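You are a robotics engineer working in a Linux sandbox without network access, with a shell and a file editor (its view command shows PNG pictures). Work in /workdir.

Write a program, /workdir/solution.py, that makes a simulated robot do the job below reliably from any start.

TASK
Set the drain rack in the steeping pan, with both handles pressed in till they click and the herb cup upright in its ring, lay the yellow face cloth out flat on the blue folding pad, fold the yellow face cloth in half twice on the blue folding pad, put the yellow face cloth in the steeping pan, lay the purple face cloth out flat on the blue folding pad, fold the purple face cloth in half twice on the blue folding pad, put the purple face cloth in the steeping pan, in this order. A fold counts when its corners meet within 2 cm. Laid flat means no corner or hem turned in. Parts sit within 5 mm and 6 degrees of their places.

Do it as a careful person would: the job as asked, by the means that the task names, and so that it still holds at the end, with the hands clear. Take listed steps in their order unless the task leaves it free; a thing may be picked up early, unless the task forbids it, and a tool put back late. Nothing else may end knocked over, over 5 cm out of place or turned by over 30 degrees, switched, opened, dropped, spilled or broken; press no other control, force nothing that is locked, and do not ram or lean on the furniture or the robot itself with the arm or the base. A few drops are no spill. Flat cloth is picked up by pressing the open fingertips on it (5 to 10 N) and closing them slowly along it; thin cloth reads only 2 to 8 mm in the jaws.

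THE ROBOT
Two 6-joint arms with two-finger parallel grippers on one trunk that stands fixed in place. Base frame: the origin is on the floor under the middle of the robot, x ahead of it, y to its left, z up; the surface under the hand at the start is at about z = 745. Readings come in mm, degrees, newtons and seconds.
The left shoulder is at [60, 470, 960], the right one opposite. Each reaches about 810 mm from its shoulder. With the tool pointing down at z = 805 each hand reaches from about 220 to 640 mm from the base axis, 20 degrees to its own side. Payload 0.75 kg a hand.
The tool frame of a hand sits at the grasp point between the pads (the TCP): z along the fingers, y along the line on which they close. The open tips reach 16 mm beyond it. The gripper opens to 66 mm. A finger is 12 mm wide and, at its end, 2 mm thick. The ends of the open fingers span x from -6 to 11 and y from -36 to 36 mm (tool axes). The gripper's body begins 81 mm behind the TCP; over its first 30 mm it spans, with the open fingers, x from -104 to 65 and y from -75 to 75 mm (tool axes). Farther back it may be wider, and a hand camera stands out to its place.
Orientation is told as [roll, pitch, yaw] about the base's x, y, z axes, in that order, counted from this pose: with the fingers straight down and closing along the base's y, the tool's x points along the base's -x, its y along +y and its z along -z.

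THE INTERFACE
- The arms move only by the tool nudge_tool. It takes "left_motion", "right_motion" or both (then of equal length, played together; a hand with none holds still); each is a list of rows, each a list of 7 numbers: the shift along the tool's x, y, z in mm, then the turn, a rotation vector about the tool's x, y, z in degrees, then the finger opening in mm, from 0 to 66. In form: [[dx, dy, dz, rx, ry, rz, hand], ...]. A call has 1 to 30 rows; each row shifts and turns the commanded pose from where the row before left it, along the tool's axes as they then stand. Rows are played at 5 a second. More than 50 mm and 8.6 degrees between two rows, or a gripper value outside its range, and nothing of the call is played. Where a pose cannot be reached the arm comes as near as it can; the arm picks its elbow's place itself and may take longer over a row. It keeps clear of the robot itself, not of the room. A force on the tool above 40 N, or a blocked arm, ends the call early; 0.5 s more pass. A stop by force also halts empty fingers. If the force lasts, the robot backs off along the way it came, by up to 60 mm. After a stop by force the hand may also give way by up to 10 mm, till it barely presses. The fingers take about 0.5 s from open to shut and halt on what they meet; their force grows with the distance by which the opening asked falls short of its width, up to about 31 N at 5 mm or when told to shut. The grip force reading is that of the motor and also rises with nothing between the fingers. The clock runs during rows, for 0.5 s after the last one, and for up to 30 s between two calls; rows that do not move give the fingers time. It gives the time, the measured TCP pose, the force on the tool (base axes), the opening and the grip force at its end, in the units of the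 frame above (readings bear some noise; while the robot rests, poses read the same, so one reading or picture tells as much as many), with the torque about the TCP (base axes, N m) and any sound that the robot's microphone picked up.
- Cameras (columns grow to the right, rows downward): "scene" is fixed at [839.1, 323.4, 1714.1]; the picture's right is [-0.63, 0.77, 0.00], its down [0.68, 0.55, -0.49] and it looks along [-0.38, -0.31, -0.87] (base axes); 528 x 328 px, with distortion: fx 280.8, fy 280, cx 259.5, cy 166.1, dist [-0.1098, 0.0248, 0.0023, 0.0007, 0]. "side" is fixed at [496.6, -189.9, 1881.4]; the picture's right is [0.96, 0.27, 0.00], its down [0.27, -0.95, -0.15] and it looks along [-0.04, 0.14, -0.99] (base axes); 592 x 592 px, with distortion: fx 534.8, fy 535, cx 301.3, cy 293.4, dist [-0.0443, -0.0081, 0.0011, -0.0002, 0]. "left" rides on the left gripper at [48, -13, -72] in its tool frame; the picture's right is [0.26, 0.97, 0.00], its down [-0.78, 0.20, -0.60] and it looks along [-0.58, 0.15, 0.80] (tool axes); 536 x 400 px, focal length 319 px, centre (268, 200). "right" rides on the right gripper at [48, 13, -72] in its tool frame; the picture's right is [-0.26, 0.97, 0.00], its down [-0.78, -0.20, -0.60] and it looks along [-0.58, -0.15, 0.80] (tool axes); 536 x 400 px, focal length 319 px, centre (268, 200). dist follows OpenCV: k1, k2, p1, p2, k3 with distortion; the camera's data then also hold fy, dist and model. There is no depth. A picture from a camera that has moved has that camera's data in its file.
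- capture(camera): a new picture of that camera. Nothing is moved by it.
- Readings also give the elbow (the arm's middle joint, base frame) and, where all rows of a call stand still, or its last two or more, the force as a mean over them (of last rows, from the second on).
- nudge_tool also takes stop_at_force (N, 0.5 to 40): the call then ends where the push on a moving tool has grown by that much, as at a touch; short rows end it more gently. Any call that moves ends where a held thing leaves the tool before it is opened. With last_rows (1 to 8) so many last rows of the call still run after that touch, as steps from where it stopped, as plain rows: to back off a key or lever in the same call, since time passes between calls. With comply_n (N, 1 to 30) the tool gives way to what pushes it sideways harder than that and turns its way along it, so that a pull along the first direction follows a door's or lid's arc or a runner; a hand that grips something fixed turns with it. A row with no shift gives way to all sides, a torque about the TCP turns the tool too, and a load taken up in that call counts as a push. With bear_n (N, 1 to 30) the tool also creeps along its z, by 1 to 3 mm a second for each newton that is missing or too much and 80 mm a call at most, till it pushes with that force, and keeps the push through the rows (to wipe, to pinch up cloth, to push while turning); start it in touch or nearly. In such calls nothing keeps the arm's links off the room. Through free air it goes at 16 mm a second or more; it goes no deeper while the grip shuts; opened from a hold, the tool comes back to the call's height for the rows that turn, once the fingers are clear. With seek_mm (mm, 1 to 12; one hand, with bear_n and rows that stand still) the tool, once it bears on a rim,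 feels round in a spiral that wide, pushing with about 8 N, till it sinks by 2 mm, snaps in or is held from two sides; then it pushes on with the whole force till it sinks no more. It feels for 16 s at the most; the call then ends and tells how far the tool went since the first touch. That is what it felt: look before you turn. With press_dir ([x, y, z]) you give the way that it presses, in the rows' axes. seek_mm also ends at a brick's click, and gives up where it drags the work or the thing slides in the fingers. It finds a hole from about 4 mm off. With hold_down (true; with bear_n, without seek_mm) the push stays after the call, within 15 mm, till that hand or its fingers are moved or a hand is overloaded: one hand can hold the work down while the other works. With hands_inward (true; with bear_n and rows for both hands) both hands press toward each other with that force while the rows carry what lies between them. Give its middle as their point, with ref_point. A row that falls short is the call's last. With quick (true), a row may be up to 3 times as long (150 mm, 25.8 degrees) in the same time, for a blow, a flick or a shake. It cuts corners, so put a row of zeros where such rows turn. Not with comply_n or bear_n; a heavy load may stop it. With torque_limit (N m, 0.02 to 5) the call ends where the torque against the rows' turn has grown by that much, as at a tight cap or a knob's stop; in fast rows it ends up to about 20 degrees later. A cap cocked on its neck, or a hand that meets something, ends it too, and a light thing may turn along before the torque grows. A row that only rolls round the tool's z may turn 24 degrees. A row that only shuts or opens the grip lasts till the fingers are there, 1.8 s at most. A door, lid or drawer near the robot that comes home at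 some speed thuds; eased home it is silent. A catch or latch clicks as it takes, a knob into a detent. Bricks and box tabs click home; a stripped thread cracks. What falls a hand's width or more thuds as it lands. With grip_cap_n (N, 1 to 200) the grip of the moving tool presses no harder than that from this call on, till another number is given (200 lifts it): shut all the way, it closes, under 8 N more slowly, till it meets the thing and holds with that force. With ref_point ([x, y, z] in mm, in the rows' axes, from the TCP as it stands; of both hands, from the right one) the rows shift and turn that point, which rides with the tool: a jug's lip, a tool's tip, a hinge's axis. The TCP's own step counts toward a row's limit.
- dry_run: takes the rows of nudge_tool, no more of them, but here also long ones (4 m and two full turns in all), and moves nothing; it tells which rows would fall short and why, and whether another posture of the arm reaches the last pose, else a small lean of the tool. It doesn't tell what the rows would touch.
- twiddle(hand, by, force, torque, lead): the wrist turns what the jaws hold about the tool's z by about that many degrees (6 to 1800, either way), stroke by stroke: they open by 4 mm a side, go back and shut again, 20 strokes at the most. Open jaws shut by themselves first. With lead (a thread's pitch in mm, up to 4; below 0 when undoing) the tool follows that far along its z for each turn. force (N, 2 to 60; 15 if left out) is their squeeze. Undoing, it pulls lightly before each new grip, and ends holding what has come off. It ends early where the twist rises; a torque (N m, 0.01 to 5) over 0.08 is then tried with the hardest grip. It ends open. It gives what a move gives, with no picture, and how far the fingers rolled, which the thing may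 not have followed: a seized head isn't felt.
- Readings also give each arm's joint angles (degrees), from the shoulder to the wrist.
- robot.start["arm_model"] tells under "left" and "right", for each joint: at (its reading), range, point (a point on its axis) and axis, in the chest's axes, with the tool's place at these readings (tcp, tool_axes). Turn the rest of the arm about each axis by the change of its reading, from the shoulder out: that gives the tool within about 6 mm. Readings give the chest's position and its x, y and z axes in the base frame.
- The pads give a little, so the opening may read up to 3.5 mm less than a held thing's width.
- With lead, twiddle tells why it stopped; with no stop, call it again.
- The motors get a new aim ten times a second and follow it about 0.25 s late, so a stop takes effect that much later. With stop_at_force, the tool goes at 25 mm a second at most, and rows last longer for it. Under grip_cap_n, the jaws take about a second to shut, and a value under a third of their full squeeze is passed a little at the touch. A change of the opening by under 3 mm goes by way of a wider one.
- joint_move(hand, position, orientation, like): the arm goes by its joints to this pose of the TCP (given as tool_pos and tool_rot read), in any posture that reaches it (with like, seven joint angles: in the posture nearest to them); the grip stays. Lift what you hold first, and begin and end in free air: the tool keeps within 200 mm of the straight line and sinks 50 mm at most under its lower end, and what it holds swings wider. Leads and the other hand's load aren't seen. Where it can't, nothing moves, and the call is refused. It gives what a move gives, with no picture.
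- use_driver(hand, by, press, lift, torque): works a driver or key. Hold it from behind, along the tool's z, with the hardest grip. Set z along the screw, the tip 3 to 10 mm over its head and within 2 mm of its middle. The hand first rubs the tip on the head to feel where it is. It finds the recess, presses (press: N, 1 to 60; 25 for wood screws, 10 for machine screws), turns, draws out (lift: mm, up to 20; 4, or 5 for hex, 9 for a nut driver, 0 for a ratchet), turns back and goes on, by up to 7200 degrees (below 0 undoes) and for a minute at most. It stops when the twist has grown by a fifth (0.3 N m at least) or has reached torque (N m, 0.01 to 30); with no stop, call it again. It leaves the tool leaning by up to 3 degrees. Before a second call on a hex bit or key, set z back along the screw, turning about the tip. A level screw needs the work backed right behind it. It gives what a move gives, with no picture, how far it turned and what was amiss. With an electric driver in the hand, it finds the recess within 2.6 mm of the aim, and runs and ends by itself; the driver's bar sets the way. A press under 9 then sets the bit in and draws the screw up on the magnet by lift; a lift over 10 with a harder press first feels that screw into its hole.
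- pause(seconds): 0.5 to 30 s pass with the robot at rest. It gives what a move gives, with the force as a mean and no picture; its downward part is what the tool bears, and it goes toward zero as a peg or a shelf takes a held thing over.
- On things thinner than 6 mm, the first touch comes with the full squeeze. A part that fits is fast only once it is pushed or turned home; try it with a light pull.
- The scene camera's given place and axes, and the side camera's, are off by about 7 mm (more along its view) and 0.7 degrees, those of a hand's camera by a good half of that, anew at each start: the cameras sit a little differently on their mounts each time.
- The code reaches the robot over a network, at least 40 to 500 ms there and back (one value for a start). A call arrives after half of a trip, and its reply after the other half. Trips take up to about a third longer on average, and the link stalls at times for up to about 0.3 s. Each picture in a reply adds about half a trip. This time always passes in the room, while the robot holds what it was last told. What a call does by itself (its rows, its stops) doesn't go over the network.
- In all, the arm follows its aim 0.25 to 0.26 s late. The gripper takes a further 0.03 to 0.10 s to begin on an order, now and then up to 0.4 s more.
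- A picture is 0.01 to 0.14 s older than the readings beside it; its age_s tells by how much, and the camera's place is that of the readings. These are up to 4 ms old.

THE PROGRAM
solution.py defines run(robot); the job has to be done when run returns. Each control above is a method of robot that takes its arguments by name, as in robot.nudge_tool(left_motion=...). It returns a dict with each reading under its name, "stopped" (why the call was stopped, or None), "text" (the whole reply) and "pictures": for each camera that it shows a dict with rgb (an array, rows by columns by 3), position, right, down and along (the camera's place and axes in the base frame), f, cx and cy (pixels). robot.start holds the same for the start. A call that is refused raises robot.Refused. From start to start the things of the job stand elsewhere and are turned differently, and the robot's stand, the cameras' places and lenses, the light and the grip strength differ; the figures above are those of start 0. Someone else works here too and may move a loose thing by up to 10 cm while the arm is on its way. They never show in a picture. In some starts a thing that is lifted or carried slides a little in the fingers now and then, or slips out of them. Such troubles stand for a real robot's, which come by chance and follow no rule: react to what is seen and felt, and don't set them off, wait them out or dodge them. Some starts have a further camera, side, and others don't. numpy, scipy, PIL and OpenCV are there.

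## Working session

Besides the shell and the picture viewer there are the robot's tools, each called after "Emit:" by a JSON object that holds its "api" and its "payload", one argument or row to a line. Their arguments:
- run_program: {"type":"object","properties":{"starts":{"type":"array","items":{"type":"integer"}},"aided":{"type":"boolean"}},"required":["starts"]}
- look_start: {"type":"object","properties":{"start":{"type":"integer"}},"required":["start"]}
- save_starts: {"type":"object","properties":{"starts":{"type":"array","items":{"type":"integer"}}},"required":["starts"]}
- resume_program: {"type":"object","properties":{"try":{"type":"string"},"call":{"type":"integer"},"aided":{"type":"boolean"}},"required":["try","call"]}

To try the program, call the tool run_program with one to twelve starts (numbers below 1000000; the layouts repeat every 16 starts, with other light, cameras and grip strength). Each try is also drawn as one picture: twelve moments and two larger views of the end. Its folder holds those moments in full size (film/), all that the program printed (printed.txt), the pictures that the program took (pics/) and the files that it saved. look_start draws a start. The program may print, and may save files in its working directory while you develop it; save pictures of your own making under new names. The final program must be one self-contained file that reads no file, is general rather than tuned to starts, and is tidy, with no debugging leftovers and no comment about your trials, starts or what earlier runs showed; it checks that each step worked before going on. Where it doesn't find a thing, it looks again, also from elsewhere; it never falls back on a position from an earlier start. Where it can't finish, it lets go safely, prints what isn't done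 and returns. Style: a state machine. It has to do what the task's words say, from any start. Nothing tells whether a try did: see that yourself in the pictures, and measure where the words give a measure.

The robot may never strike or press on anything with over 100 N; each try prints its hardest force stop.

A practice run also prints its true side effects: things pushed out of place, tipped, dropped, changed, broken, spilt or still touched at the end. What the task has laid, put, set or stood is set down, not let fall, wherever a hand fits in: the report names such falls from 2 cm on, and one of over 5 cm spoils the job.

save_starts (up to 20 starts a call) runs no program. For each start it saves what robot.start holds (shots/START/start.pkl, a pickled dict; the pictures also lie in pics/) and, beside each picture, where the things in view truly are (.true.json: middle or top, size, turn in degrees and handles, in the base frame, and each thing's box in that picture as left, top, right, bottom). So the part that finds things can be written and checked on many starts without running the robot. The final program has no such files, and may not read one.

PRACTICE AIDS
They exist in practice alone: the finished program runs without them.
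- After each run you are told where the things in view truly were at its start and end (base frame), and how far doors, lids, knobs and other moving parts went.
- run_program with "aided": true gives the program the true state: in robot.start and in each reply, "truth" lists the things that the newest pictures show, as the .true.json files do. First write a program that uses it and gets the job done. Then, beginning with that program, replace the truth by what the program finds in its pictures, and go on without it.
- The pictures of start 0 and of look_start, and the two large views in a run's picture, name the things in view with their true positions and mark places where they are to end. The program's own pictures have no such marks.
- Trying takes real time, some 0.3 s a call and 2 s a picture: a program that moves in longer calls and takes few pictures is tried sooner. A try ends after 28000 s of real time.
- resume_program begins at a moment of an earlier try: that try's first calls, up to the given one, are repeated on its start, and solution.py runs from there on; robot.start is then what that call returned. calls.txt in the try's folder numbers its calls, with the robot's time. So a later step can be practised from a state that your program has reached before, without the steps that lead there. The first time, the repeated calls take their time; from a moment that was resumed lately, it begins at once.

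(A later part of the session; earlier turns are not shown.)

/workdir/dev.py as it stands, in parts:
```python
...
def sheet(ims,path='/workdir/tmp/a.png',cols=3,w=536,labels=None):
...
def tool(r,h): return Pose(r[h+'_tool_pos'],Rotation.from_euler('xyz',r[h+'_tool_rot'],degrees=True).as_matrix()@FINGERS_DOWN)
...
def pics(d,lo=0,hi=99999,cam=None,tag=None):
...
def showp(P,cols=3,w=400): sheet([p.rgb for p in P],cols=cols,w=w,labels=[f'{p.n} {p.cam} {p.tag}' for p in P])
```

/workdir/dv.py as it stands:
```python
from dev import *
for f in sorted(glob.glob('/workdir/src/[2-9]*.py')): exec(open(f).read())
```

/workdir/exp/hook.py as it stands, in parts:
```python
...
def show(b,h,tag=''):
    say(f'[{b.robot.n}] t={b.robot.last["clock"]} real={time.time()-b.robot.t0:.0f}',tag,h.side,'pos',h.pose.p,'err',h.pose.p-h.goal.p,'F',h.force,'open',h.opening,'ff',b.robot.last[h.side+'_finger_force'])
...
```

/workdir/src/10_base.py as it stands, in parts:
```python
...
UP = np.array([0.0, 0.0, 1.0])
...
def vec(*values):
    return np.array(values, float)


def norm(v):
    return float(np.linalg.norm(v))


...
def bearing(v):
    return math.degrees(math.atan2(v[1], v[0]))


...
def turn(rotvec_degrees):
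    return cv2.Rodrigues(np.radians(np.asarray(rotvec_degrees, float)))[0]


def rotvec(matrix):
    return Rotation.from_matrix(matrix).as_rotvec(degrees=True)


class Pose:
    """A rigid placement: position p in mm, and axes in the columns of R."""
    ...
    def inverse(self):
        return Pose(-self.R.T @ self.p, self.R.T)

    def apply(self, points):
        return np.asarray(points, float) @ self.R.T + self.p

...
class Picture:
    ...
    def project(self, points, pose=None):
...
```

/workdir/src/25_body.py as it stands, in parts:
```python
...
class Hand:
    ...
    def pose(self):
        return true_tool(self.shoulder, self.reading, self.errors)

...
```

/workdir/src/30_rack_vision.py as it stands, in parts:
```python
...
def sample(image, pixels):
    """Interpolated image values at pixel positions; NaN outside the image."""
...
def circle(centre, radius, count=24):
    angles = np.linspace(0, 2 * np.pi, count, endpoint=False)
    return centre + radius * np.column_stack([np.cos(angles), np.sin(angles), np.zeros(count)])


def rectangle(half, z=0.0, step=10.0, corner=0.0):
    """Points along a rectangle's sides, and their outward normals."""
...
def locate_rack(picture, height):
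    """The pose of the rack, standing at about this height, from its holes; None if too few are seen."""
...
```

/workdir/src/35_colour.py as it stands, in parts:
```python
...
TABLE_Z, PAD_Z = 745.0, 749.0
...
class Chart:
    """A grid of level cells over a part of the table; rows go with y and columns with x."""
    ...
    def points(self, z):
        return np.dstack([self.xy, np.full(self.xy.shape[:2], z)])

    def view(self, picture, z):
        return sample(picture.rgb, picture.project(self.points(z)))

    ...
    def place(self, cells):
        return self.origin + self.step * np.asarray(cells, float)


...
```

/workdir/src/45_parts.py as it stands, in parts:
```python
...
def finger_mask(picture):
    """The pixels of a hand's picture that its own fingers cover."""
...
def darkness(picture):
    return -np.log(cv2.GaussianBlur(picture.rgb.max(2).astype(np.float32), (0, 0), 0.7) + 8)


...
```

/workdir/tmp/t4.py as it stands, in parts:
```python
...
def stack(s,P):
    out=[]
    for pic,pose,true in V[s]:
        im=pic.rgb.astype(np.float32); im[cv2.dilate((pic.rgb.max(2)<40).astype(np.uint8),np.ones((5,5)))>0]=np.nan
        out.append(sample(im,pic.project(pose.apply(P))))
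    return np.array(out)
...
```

```bash
cd /workdir; cut -c1-330 runs/007_start0/dev.log; for s in 1 5 8; do echo == $s; grep -E "calib|socket|closing|#|tilt" runs/007_start$s/dev.log | sed -E "s/'size': \[[^]]*\], //g; s/'box': \[[^]]*\]//g; s/\{'name': 'lifting handle'[^}]*\}//g" | cut -c1-200; done
```

```text
calib True 12 0.7 [523.4, 43.5, 748.9] [-0.0, 0.0, -60.5]
[[26.0, nan, 37.0, 42.0, 32.0, nan, nan, nan, 32.0, 33.0, 31.0, nan], [17.0, nan, 16.0, 8.0, 20.0, 26.0, nan, 19.0, 3.0, 3.0, nan, 28.0]]
[-1.2, -0.1, 0.3, 2.7, -0.9, -2.2, -1.6, -1.9, 0.3, 0.2, -0.2, -0.1, -0.5, -0.6, 4.5, 0.2, 0.2, -0.1, -0.1]
[-0.4, -0.2, -0.1, -0.4, 2.6, 0.2, 1.6, 1.9, 0.1, -0.1, 0.1, -0.5, 0.1, 1.3, 1.0, -6.3, -0.2, -0.2, -0.1]
socket [419.0, -15.6, 781.0] lean 3 handle [356.0, -207.0, 812.0]
knob [350.8, -208.7, 812.0] 0.6
knob [350.6, -208.4, 812.0] 0.6
[49] t=85.1 real=68 above right pos [351.0, -209.0, 835.9] err [0.4, -0.6, -0.1] F [-1.4, -2.2, -0.5] open 65.9 ff 0.0
knob [351.1, -208.0, 812.0] 0.5
[51] t=87.7 real=70 at right pos [351.3, -208.5, 805.6] err [0.2, -0.5, -0.4] F [3.6, 1.1, -1.7] open 65.9 ff 0.1
[51] t=87.7 real=70 at right pos [351.3, -208.5, 805.6] err [0.2, -0.5, -0.4] F [3.6, 1.1, -1.7] open 65.9 ff 0.1
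[53] t=90.5 real=72 gripped right pos [351.2, -208.5, 805.6] err [0.1, -0.5, -0.4] F [3.2, 2.0, -0.4] open 26.3 ff 30.6
held [-0.6, 0.0, -6.6]
rack moved [1.1, 1.1, -1.9]
[59] t=99.5 real=81 over right pos [419.0, -15.7, 845.2] err [0.1, 0.2, -2.3] F [2.3, 3.1, -0.7] open 26.3 ff 30.4
[63] t=105.9 real=87 over right pos [417.9, -15.2, 845.1] err [-1.0, 0.6, -2.4] F [10.2, 13.7, 0.7] open 26.3 ff 31.2
[{'name': 'drain rack', 'centre': [526.0, 46.0, 765.0], 'size': [210.0, 290.0, 32.0], 'yaw': -60.0, 'tilt': 0, 'foot_top_z': [749.0, 781.0]}, {'name': 'lifting handle', 'centre': [420.0, -14.0, 818.0], 'size': [28.0, 28.0, 67.0], 'yaw': 156.0, 'tilt': 1, 'foot_top_z': [784.0, 851.0]}, {'name': 'lifting handle', 'centre': [312.0,
[66] t=108.4 real=90 z0 depth [-1.80250424 -1.08200743  0.10288221] right pos [417.0, -16.9, 841.6] err [-1.8, -1.1, 0.1] F [-0.3, 0.0, 6.9] open 26.3 ff 30.5
[67] t=109.8 real=92 z-5 depth [ 0.25029015  1.43929315 -1.52900469] right pos [419.2, -14.3, 839.9] err [0.3, 1.5, 3.5] F [2.5, 3.1, 4.2] open 26.3 ff 30.7
[68] t=111.1 real=93 z-10 depth [ -0.82422598  -1.16461346 -12.19244921] right pos [418.0, -17.0, 829.3] err [-0.8, -1.2, -2.2] F [-6.3, -7.5, 3.5] open 26.2 ff 30.5
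[69] t=112.2 real=94 z-15 depth [ -0.62828991  -1.5507936  -15.67695264] right pos [418.2, -17.4, 825.8] err [-0.7, -1.6, -0.7] F [3.7, 6.3, 5.0] open 26.2 ff 30.2
   # 70 nudge_tool 113.4 None ['heard: snap']
[70] t=113.4 real=95 z-20 depth [ -0.33966486  -1.06544717 -17.60695231] right pos [418.5, -16.9, 823.9] err [-0.4, -1.1, 2.4] F [13.4, 15.4, 12.4] open 26.2 ff 30.7
[71] t=114.7 real=97 z-25 depth [ -0.24792819  -1.07190901 -17.72283177] right pos [418.6, -16.9, 823.7] err [-0.3, -1.1, 7.3] F [8.8, 13.4, 17.3] open 26.2 ff 30.1
[72] t=116.3 real=98 z-30 depth [ -0.1602073   -0.88608246 -17.85423303] right pos [418.7, -16.7, 823.6] err [-0.2, -0.9, 12.1] F [7.4, 7.7, 22.4] open 26.2 ff 30.2
[73] t=118.1 real=100 z-35 depth [  0.12741265  -0.50137862 -18.28499242] right pos [419.0, -16.3, 823.2] err [0.2, -0.5, 16.7] F [4.3, 5.0, 24.1] open 26.3 ff 30.9
[{'name': 'drain rack', 'centre': [525.0, 45.0, 765.0], 'size': [210.0, 290.0, 32.0], 'yaw': -60.0, 'tilt': 0, 'foot_top_z': [749.0, 781.0]}, {'name': 'lifting handle', 'centre': [421.0, -16.0, 797.0], 'size': [28.0, 28.0, 67.0], 'yaw': 155.0, 'tilt': 0, 'foot_top_z': [763.0, 830.0]}, {'name': 'lifting handle', 'centre': [312.0,
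   # 76 nudge_tool 136.6 None ['the right tool went since the first touch: [-1.8, -2.9, -2.6]']
[76] t=136.6 real=120 seek depth [ -2.20040213  -3.93080604 -20.59130925] right pos [416.7, -19.6, 820.9] err [-2.2, -3.8, 14.4] F [0.4, 2.0, 12.2] open 26.2 ff 30.7
[{'name': 'drain rack', 'centre': [518.0, 50.0, 770.0], 'size': [210.0, 290.0, 32.0], 'yaw': -55.0, 'tilt': 2, 'foot_top_z': [748.0, 791.0]}, {'name': 'lifting handle', 'centre': [419.0, -19.0, 797.0], 'size': [28.0, 28.0, 67.0], 'yaw': 156.0, 'tilt': 2, 'foot_top_z': [762.0, 831.0]}, {'name': 'lifting handle', 'centre': [312.0,
closing to long axis -66.9
[79] t=140.0 real=124 lift right pos [425.0, -33.1, 842.5] err [8.3, -13.3, -8.3] F [6.5, 9.4, -3.6] open 26.2 ff 30.1
[{'name': 'drain rack', 'centre': [522.0, 33.0, 777.0], 'size': [210.0, 290.0, 32.0], 'yaw': -55.0, 'tilt': 5, 'foot_top_z': [747.0, 806.0]}, {'name': 'lifting handle', 'centre': [426.0, -34.0, 818.0], 'size': [28.0, 28.0, 67.0], 'yaw': 155.0, 'tilt': 5, 'foot_top_z': [783.0, 853.0]}, {'name': 'lifting handle', 'centre': [312.0,
[82] t=144.3 real=128 lift right pos [425.5, -34.4, 887.9] err [8.8, -14.6, -12.8] F [16.4, 20.3, 1.1] open 26.2 ff 30.7
[{'name': 'drain rack', 'centre': [513.0, 22.0, 801.0], 'size': [210.0, 290.0, 32.0], 'yaw': -55.0, 'tilt': 16, 'foot_top_z': [743.0, 859.0]}, {'name': 'lifting handle', 'centre': [424.0, -38.0, 863.0], 'size': [28.0, 28.0, 67.0], 'yaw': 154.0, 'tilt': 16, 'foot_top_z': [826.0, 900.0]}, {'name': 'lifting handle', 'centre': [312.
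[{'name': 'drain rack', 'centre': [513.0, 22.0, 801.0], 'size': [210.0, 290.0, 32.0], 'yaw': -55.0, 'tilt': 16, 'foot_top_z': [743.0, 859.0]}]
== 1
calib True 12 0.7 [528.3, -62.0, 749.0] [-0.0, 0.0, -45.1]
socket [443.3, -146.7, 781.1] lean 0 handle [313.0, -21.0, 816.0]
[{'name': 'drain rack', 'centre': [525.0, -59.0, 765.0], 'yaw': 135.0, 'tilt': 0, 'foot_top_z': [749.0, 781.0]}, , ]
   # 70 nudge_tool 97.4 None ['heard: snap']
[{'name': 'drain rack', 'centre': [526.0, -58.0, 765.0], 'yaw': 135.0, 'tilt': 0, 'foot_top_z': [749.0, 781.0]}, , ]
   # 76 nudge_tool 119.0 None ['the right tool went since the first touch: [-3.8, -0.3, -4.6]']
[{'name': 'drain rack', 'centre': [525.0, -55.0, 778.0], 'yaw': 135.0, 'tilt': 6, 'foot_top_z': [746.0, 810.0]}, , ]
closing to long axis 85.7
[{'name': 'drain rack', 'centre': [514.0, -65.0, 774.0], 'yaw': 135.0, 'tilt': 5, 'foot_top_z': [746.0, 803.0]}, , ]
[{'name': 'drain rack', 'centre': [504.0, -74.0, 800.0], 'yaw': 135.0, 'tilt': 17, 'foot_top_z': [743.0, 858.0]}, , ]
[{'name': 'drain rack', 'centre': [504.0, -74.0, 801.0], 'yaw': 135.0, 'tilt': 17, 'foot_top_z': [743.0, 859.0]}]
== 5
calib True 12 0.8 [501.5, -16.8, 749.2] [-0.0, -0.0, 9.5]
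socket [521.3, -135.1, 781.2] lean 1 handle [319.0, -211.0, 812.0]
[{'name': 'drain rack', 'centre': [495.0, -19.0, 765.0], 'yaw': -170.0, 'tilt': 0, 'foot_top_z': [749.0, 781.0]}, , ]
   # 71 nudge_tool 92.8 None ['heard: snap']
[{'name': 'drain rack', 'centre': [495.0, -18.0, 765.0], 'yaw': -170.0, 'tilt': 0, 'foot_top_z': [749.0, 781.0]}, , ]
   # 76 nudge_tool 112.8 None ['the right tool went since the first touch: [-0.4, -1.3, -4.4]']
[{'name': 'drain rack', 'centre': [499.0, -20.0, 765.0], 'yaw': -172.0, 'tilt': 0, 'foot_top_z': [749.0, 781.0]}, , ]
closing to long axis 26.5
[{'name': 'drain rack', 'centre': [489.0, -22.0, 783.0], 'yaw': -172.0, 'tilt': 2, 'foot_top_z': [762.0, 805.0]}, , ]
[{'name': 'drain rack', 'centre': [491.0, -22.0, 831.0], 'yaw': -172.0, 'tilt': 3, 'foot_top_z': [807.0, 855.0]}, , ]
[{'name': 'drain rack', 'centre': [490.0, -22.0, 830.0], 'yaw': -172.0, 'tilt': 4, 'foot_top_z': [802.0, 858.0]}]
== 8
calib True 12 0.8 [465.4, 8.8, 748.9] [0.0, -0.0, 59.4]
socket [362.2, 70.0, 780.9] lean 14 handle [401.0, -191.0, 816.0]
[{'name': 'drain rack', 'centre': [463.0, 12.0, 765.0], 'yaw': 60.0, 'tilt': 0, 'foot_top_z': [749.0, 781.0]}, , ]
   # 75 nudge_tool 91.8 None ['heard: snap']
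[{'name': 'drain rack', 'centre': [463.0, 13.0, 765.0], 'yaw': 60.0, 'tilt': 0, 'foot_top_z': [749.0, 781.0]}, , ]
   # 80 nudge_tool 108.3 stopped in row 10 (right hand): it sank and bears again, or is held from two sides; the commanded pose is now the measured one ['the right tool went since the first touch: [-0
[{'name': 'drain rack', 'centre': [462.0, 10.0, 765.0], 'yaw': 61.0, 'tilt': 0, 'foot_top_z': [749.0, 781.0]}, , ]
closing to long axis 1.1
[{'name': 'drain rack', 'centre': [462.0, 12.0, 802.0], 'yaw': 61.0, 'tilt': 1, 'foot_top_z': [784.0, 820.0]}, , ]
[{'name': 'drain rack', 'centre': [462.0, 13.0, 850.0], 'yaw': 61.0, 'tilt': 1, 'foot_top_z': [830.0, 870.0]}, , ]
[{'name': 'drain rack', 'centre': [462.0, 13.0, 850.0], 'yaw': 61.0, 'tilt': 2, 'foot_top_z': [829.0, 871.0]}]
```

```bash
cd /workdir && cat > tmp/t17.py <<'E'
from dv import *
P=[p for p in pics(0,lo=40) if p.cam!='side' and p.tag!='survey']; showp(P,cols=4,w=380)
E
timeout 60 ./py tmp/t17.py
```

```text
(no output)
```

View /workdir/tmp/a.png

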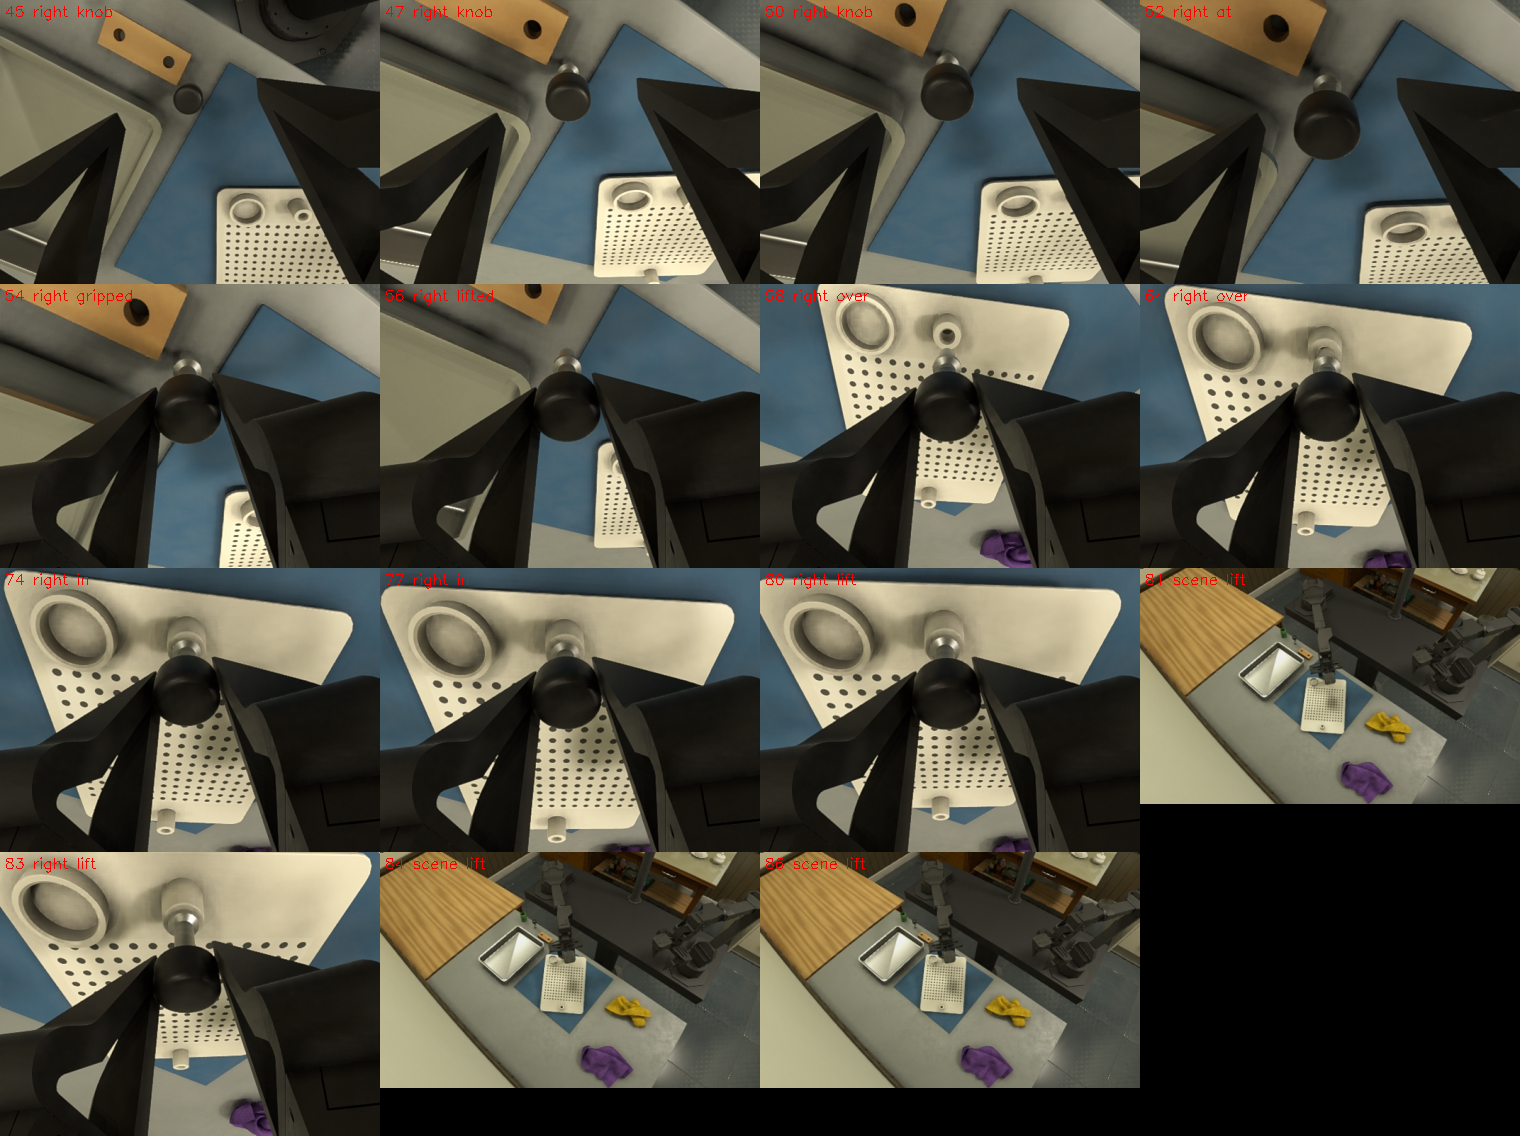

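```bash
cd /workdir && for s in 0 1 5 8; do ls -l --time-style=full-iso runs/007_start$s/P | awk 'NR==2{print $7}END{print $7}'; ls -l --time-style=full-iso runs/007_start$s/film.png | awk '{print $7}'; done | cut -c1-8 | xargs; cat > tmp/t17.py <<'E'
from dv import *
P=pics(8,tag='survey')+pics(5,tag='survey')[-3:]+pics(8,tag='lift',cam='right')+pics(5,tag='lift',cam='right')[:1]; showp(P,cols=3,w=480)
for p in P[-3:]:
    r=locate_rack(p,p.tool.p[2]-75); print(None if r is None else (r.p,rotvec(r.R)))
E
timeout 60 ./py tmp/t17.py
```

```text
08:50:03 08:52:14 00:00:00 08:50:03 08:52:05 00:00:00 08:50:01 08:51:55 00:00:00 08:50:03 08:51:50 00:00:00
(array([464.99,   8.98, 784.37]), array([ 0.65, -0.56, 60.19]))
(array([465.06,  10.76, 832.92]), array([ 1.34, -0.92, 60.18]))
(array([501.38, -16.92, 747.94]), array([ 0.  , -0.09,  9.56]))
```

View /workdir/tmp/a.png

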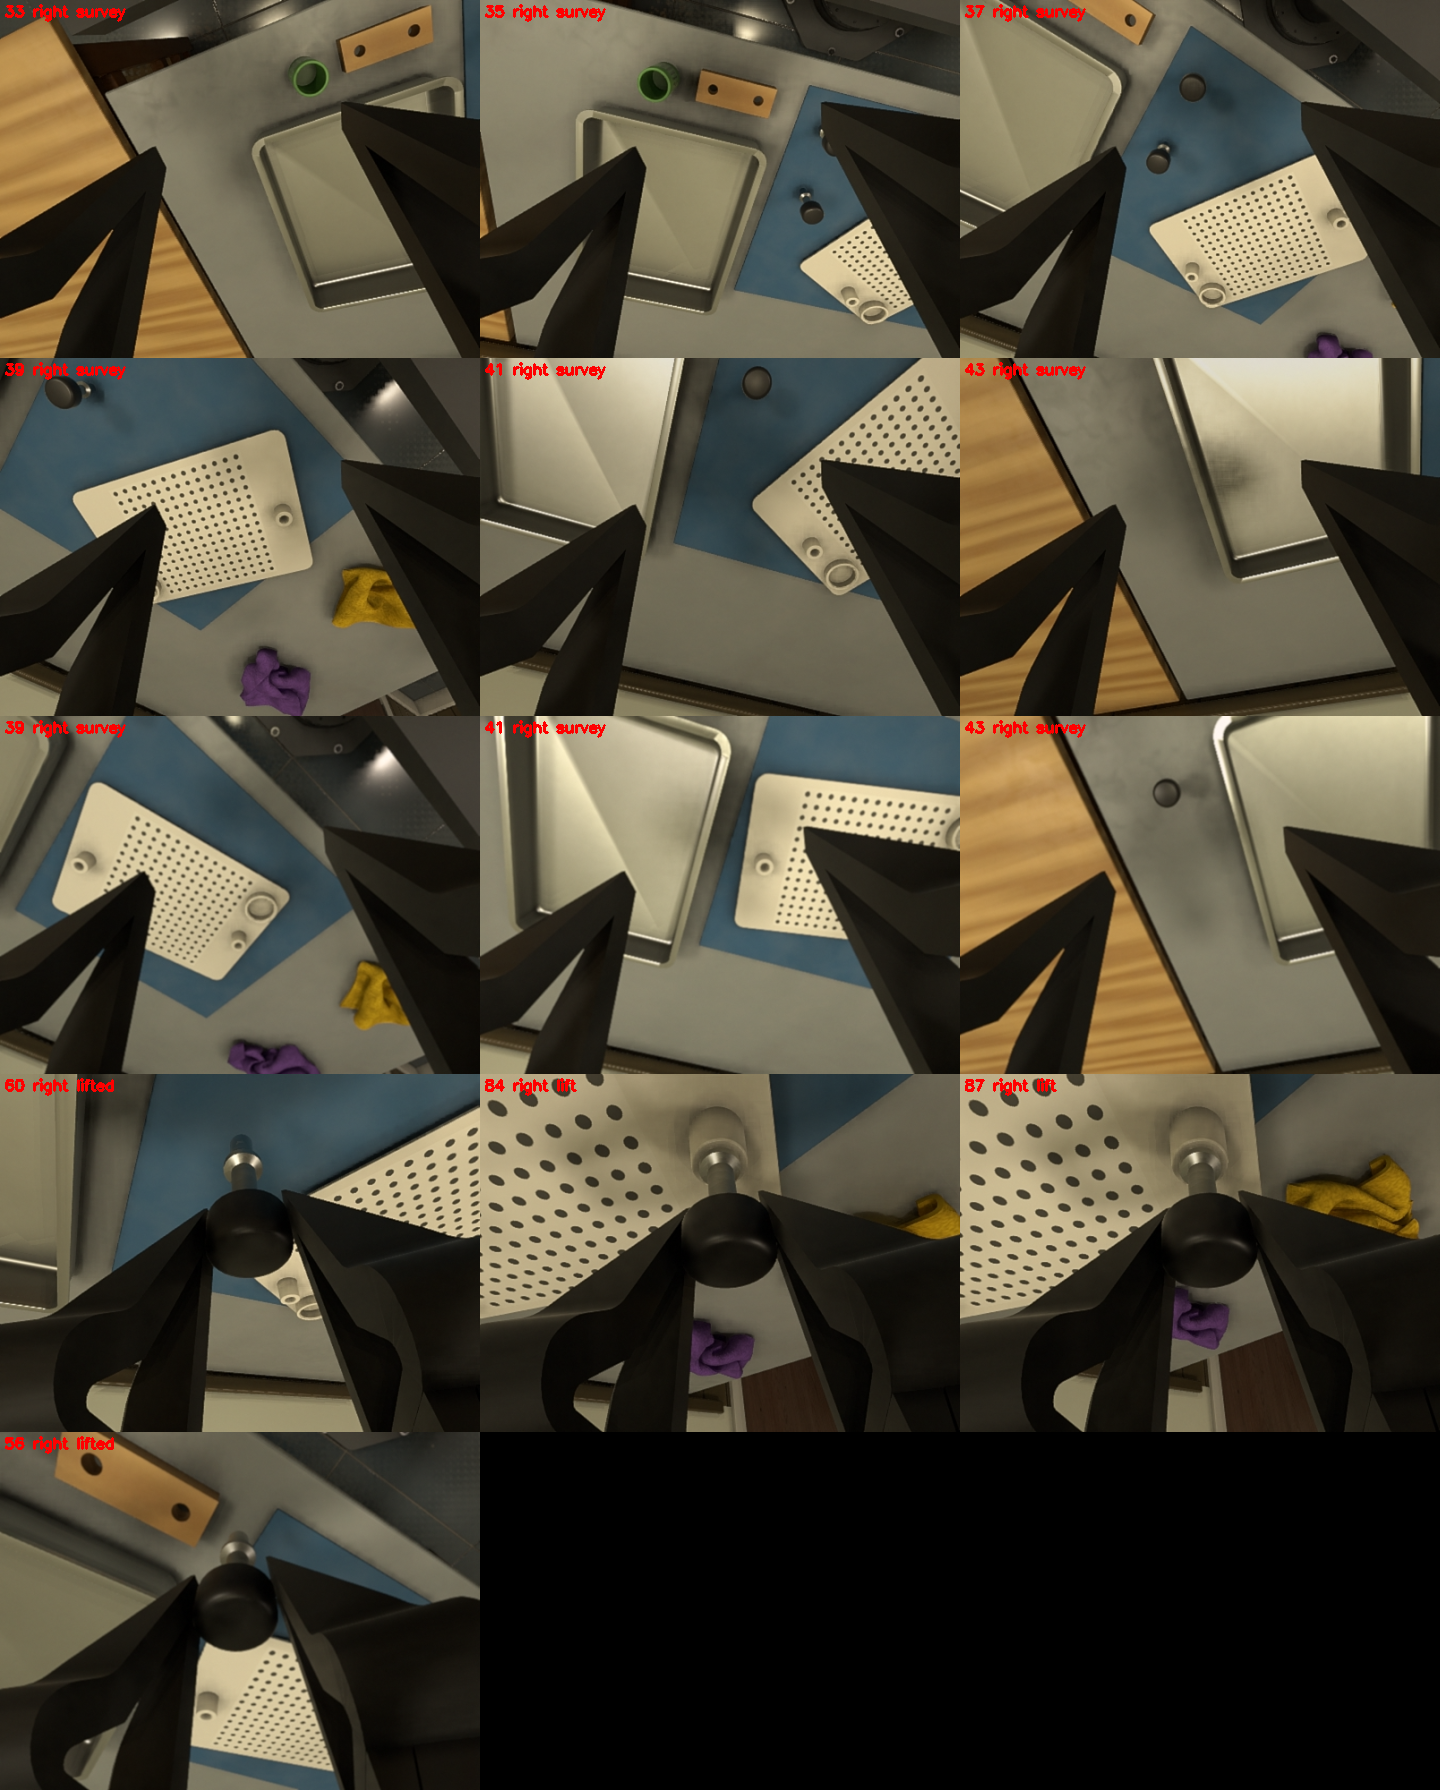

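```bash
cd /workdir && cat > tmp/t18.py <<'E'
from dv import *
pan={0:(545,-330),1:(495,-380),5:(545,-330),8:(495,-380)}
ims=[]
for s in (0,5,8):
  for p in [pics(s,tag='survey')[i] for i in (0,1,4,5)]:
    ch=Chart(vec(*pan[s]),vec(185,145),1.0); v=ch.view(p,795); m=sample(finger_mask(p),p.project(ch.points(795)))
    v[~(m<0.5)]=0; v=np.nan_to_num(v); ims.append((255*(v/255)**0.7).astype(np.uint8)[::-1])
sheet(ims,cols=4,w=371)
E
timeout 60 ./py tmp/t18.py
```

```text
(no output)
```

View /workdir/tmp/a.png

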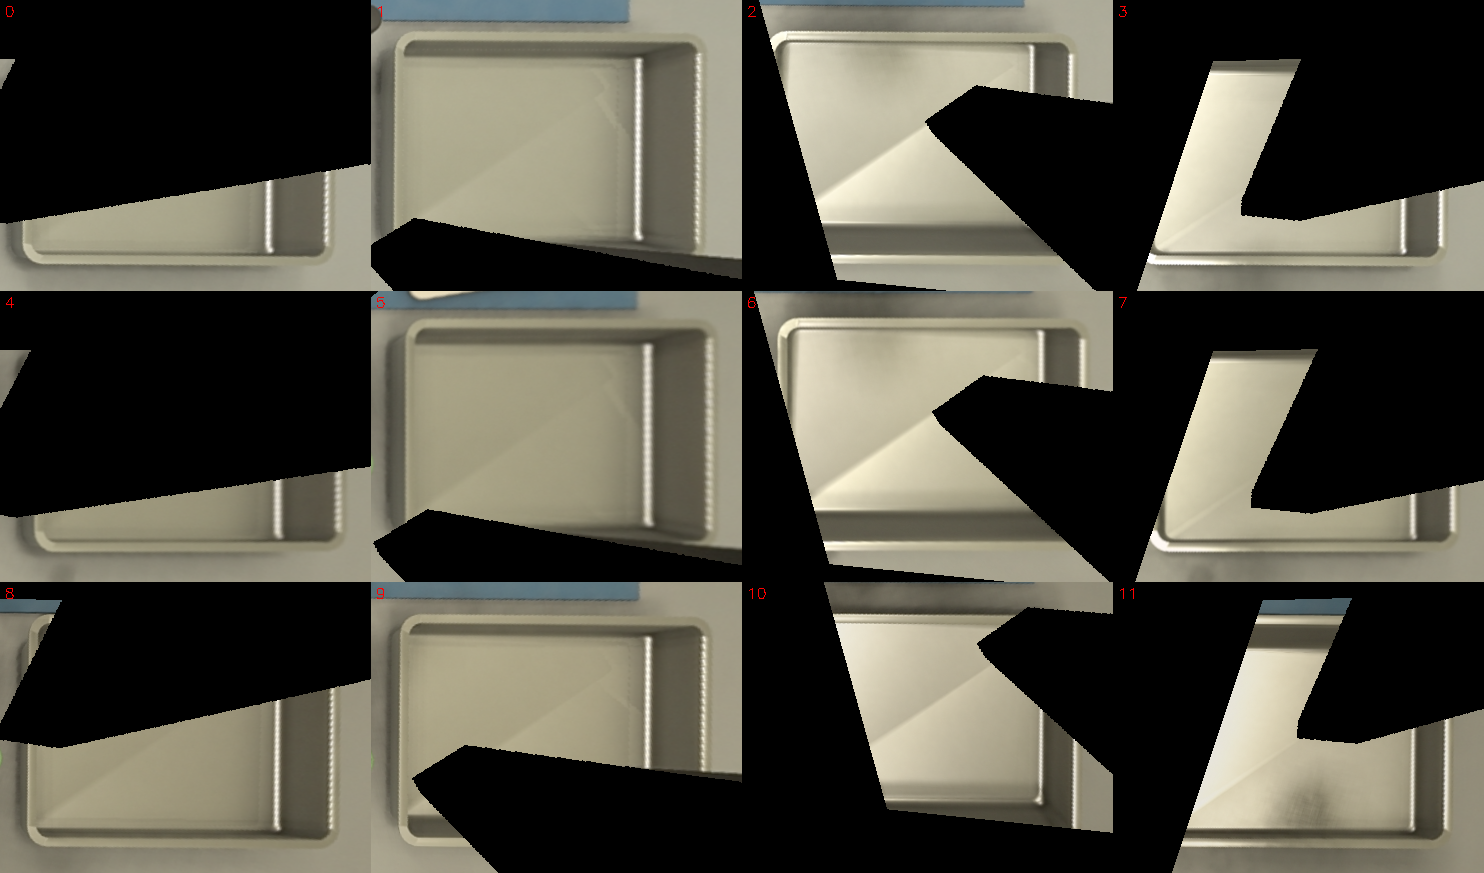

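```bash
cd /workdir && cat >> src/45_parts.py <<'E'


BENCH = Chart(vec(490, -220), vec(260, 480), 2.0)
RIM_Z = 795.0
RIM_INNER, RIM_OUTER = vec(107.5, 147.5), vec(116.5, 156.5)


def level_view(picture, field, chart, z):
    return sample(np.where(finger_mask(picture), np.nan, field(picture)), picture.project(chart.points(z)))


def moved(image, shift):
    """The image's values at each cell plus a shift in cells."""
    return cv2.warpAffine(image, np.array([[1, 0, shift[0]], [0, 1, shift[1]]], float), image.shape[::-1],
                          flags=cv2.INTER_LINEAR | cv2.WARP_INVERSE_MAP, borderValue=np.nan)


def spot_uprights(pictures, field, radius, z, count):
    """The places on the bench where the pictures agree best on a round thing at this height, with scores."""
    total, views = np.zeros(BENCH.xy.shape[:2]), np.zeros(BENCH.xy.shape[:2])
    for picture in pictures:
        view = level_view(picture, field, BENCH, z)
        rings = np.array([np.tanh((moved(view, way * (radius - 3)) - moved(view, way * (radius + 7))) / 0.3)
                          for way in circle(np.zeros(3), 1 / BENCH.step, 16)])
        seen = np.isfinite(rings).sum(0) >= 14
        rings = np.nan_to_num(rings)
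        total += seen * np.minimum(rings[:8], rings[8:]).mean(0)
        views += seen
    score = total / (views + 0.3)
    found = []
    for _ in range(count):
        cell = np.unravel_index(np.argmax(score), score.shape)
        found.append((vec(*BENCH.xy[cell], z), float(score[cell])))
        score[np.linalg.norm(BENCH.xy - BENCH.xy[cell], axis=2) < 25] = -1
    return found


def spot_pan(pictures):
    """The pan's rough pose, from the light band of its rim, and how clearly that shows."""
    total, views = np.zeros(BENCH.xy.shape[:2], np.float32), np.zeros(BENCH.xy.shape[:2], np.float32)
    for picture in pictures:
        view = -level_view(picture, darkness, BENCH, RIM_Z)
        ridges = np.array([view - np.maximum(moved(view, way), moved(view, -way)) for way in circle(np.zeros(3), 3.5, 8)[:4]])
        total += np.nan_to_num(np.tanh(np.maximum(ridges.max(0), 0) / 0.1))
        views += np.isfinite(ridges).all(0)
    band = total / (views + 0.5)
    band -= cv2.GaussianBlur(band, (0, 0), 6)
    rim = rectangle((RIM_INNER + RIM_OUTER) / 2, step=2, corner=15)[0]
    ranked = []
    for yaw in np.arange(0, 180, 2.0):
        kernel = np.zeros((201, 201), np.float32)
        cells = (100 + rim @ turn(UP * yaw).T / BENCH.step).round().astype(int)
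        kernel[cells[:, 1], cells[:, 0]] = 1
        _, score, _, cell = cv2.minMaxLoc(cv2.filter2D(band, -1, kernel / kernel.sum(), borderType=cv2.BORDER_CONSTANT))
        ranked.append((score, yaw, cell))
    score, yaw, cell = max(ranked)
    return Pose(vec(*BENCH.place(cell), PAD_Z), turn(UP * yaw)), score


def fit_pan(pictures, pan, reach=6.0):
    """The pan's pose, with its origin on its floor, from both edges of its rim; also how clearly they show."""
    inner, outward = rectangle(RIM_INNER, RIM_Z - PAD_Z, 6, 15)
    outer = inner + outward * (RIM_OUTER - RIM_INNER)[0]
    offsets = np.arange(-reach - 8, reach + 8.1, 0.25)
    for _ in range(2):
        gains = np.zeros((len(inner), len(offsets)))
        for picture in pictures:
            light = -np.where(finger_mask(picture), np.nan, darkness(picture))
            facing = ((inner - pan.inverse().apply(picture.pose.p)) * outward).sum(1) > 30
            for edge, sign in ((inner, facing[:, None]), (outer, -1)):
                line = sample(light, picture.project(pan.apply(edge[:, None] + offsets[:, None] * outward[:, None])))
                gains[:, 4:-4] += np.nan_to_num(np.tanh(sign * (line[:, 8:] - line[:, :-8]) / 0.2))
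        lever = np.column_stack([outward[:, :2], np.cross(inner, outward)[:, 2] / 150])
        best = np.zeros(3)
        for span in (reach, reach / 5):
            trials = best + np.stack(np.meshgrid(*[np.linspace(-span, span, 13)] * 3), -1).reshape(-1, 3)
            columns = np.clip((trials @ lever.T - offsets[0]) / 0.25, 0, len(offsets) - 1).round().astype(int)
            scores = gains[np.arange(len(inner)), columns].mean(1)
            best = trials[np.argmax(scores)]
        pan = pan @ Pose(vec(*best[:2], 0), turn(UP * math.degrees(best[2] / 150)))
    return pan, float(scores.max()) / len(pictures)
E
cat > tmp/t19.py <<'E'
from dv import *
import dv,time
for s in (0,1,5,8):
    P=pics(s,tag='survey'); t=time.time()
    print(s,[(p.round(),round(q,2)) for p,q in spot_uprights(P,darkness,14,805,5)],[(p.round(),round(q,2)) for p,q in spot_uprights(P,greenness,18,797,2)],time.time()-t)
    pan,q=spot_pan(P); print(pan.p,bearing(pan.R[:,0]),q,time.time()-t)
    pan,q=fit_pan(P,pan); print(pan.p,bearing(pan.R[:,0]),q,time.time()-t)
    for sub in ([1],[4,5],[0,2,4]):
        a,q=fit_pan([P[i] for i in sub],pan); print('   ',sub,a.p-pan.p,round(bearing(a.R[:,0]),2),round(q,2))
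    if s in (0,8):
      inner, outward = rectangle(RIM_INNER, RIM_Z - PAD_Z, 6, 15); off=np.arange(-6,15.1,1)
      for i in (1,4):
        L=-np.where(finger_mask(P[i]), np.nan, darkness(P[i])); line=sample(L,P[i].project(pan.apply(inner[:, None] + off[:, None] * outward[:, None])))
        for n in np.unique(outward,axis=0):
            m=np.nan_to_num(np.nanmean(line[(outward==n).all(1)],0)); print(i,(pan.R@n).round()[:2],(100*np.diff(m)).round().astype(int))
E
timeout 100 ./py tmp/t19.py 2>&1 | grep -v -i warn
```

```text
  m=np.nan_to_num(np.nanmean(line[(outward==n).all(1)],0)); print(i,(pan.R@n).round()[:2],(100*np.diff(m)).round().astype(int))
0 [(array([ 306., -480.,  805.]), 0.84), (array([ 304., -378.,  805.]), 0.75), (array([ 350., -208.,  805.]), 0.73), (array([388., 210., 805.]), 0.61), (array([ 252., -312.,  805.]), 0.52)] [(array([ 304., -480.,  797.]), 0.75), (array([ 404., -396.,  797.]), 0.02)] 0.755486249923706
[ 536. -332.  749.] 90.0 0.5116820931434631 1.781787395477295
[ 537.8 -332.8  749. ] 89.61802813657945 0.3923344363479168 1.9335341453552246
    [1] [-0.  -0.4  0. ] 89.54 0.72
    [4, 5] [-1.8   0.41  0.  ] 89.47 0.51
    [0, 2, 4] [0.8  0.39 0.  ] 89.47 0.4
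1 [-0. -1.] [  -7   -7   -6   -3   -1    0    1    0    0    0    0    0    1   -1   -1 -368    0    0    0    0    0]
1 [ 1. -0.] [ 3  6 12 16 17 15 10  2 -4 -6 -7 -6 -3 -1  1  2  2  2  1  0  0]
1 [-1.  0.] [ -1  -1   0   0   0   0   0   1   2   3   3  -1 -13 -24 -20  -8  -1   0   0  -1  -2]
1 [0. 1.] [ 1  2  4 10 15 17 12  6  2  0  0  0 -1 -4 -6 -5 -3 -1 -1 -2 -2]
4 [-0. -1.] [ 4  5  4  7 23 31 15  1 -3 -4 -2 -1 -2 -7 -7 -3  0  1  1  1  1]
4 [ 1. -0.] [  2   1   1   5  17  30  30  20   4  -7 -12 -12  -9  -5  -1   1   2   1   0   0   0]
4 [-1.  0.] [  -8    3   12 -446    0    0    0    0    0    0    0    0    0    0    0    0    0    0    0    0    0]
4 [0. 1.] [ -4  -7 -11 -13   2  20  17   6   1   0  -1   1   2  -8 -24 -20  -4   1   2   1   1]
1 [(array([ 352., -554.,  805.]), 0.86), (array([ 302., -432.,  805.]), 0.77), (array([316., -22., 805.]), 0.69), (array([482., 234., 805.]), 0.66), (array([ 290., -394.,  805.]), 0.35)] [(array([ 300., -432.,  797.]), 0.78), (array([370., 126., 797.]), 0.01)] 0.6377043724060059
[ 494. -382.  749.] 90.0 0.5289099812507629 1.4728994369506836
[ 491.4 -383.   749. ] 89.84721125463179 0.42100126350608963 1.619117021560669
    [1] [-0.8 -0.4  0. ] 89.54 0.8
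    [4, 5] [ 2.   -0.01  0.  ] 90.0 0.58
    [0, 2, 4] [0.2 1.  0. ] 89.69 0.35
5 [(array([ 442., -504.,  805.]), 0.82), (array([ 342., -356.,  805.]), 0.81), (array([ 322., -210.,  805.]), 0.74), (array([ 262., -388.,  805.]), 0.45), (array([ 266., -466.,  805.]), 0.42)] [(array([ 340., -356.,  797.]), 0.72), (array([ 258., -344.,  797.]), 0.03)] 0.6836094856262207
[ 548. -328.  749.] 90.0 0.5101333260536194 1.758518934249878
[ 549.  -328.2  749. ] 90.07639437268412 0.3758390129076213 1.9226064682006836
    [1] [-0.6 -1.   0. ] 89.69 0.7
    [4, 5] [-1.8  0.2  0. ] 89.92 0.52
    [0, 2, 4] [1.  0.2 0. ] 90.0 0.38
8 [(array([ 400., -194.,  805.]), 0.79), (array([ 294., -410.,  805.]), 0.72), (array([ 306., -202.,  805.]), 0.6), (array([576., 212., 805.]), 0.52), (array([534., 208., 805.]), 0.44)] [(array([ 290., -412.,  797.]), 0.73), (array([ 318., -410.,  797.]), 0.02)] 0.7572612762451172
[ 492. -382.  749.] 90.0 0.5216676592826843 1.8875701427459717
[ 492.6 -384.   749. ] 89.46523939121123 0.46203347496050706 2.0460422039031982
    [1] [ 0.6  -0.41  0.  ] 89.39 0.85
    [4, 5] [-1.2   0.41  0.  ] 89.47 0.6
    [0, 2, 4] [0.  0.4 0. ] 89.62 0.37
1 [-0. -1.] [  2   2   2   5  22  33  22   8   1   0  -1  -1  -1  -5 -13  -6  -1   1   1   1   0]
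1 [ 1. -0.] [ 1  3  7 14 20 21 17  9 -1 -7 -9 -9 -6 -3  0  2  3  2  1  0  0]
1 [-1.  0.] [ -1  -1  -1  -1  -1   0   1   2   3   4   6   0 -19 -30 -18  -4  -1  -2  -3  -3  -4]
1 [0. 1.] [  2   2   3   8  16  19  14   6   2   0   1   0  -1  -6 -10  -7  -2   0   0   0   0]
4 [-0. -1.] [0 0 0 0 0 0 0 0 0 0 0 0 0 0 0 0 0 0 0 0 0]
4 [ 1. -0.] [  2   2   1   2  12  34  42  29   8  -8 -14 -14 -10  -6  -3   0   1   1   0   0   0]
4 [-1.  0.] [0 0 0 0 0 0 0 0 0 0 0 0 0 0 0 0 0 0 0 0 0]
4 [0. 1.] [  0  -2  -2  -3  -6 -15 -10   4   7   5   1   0   1  -2 -30 -56 -38  -5   4   5   7]
```

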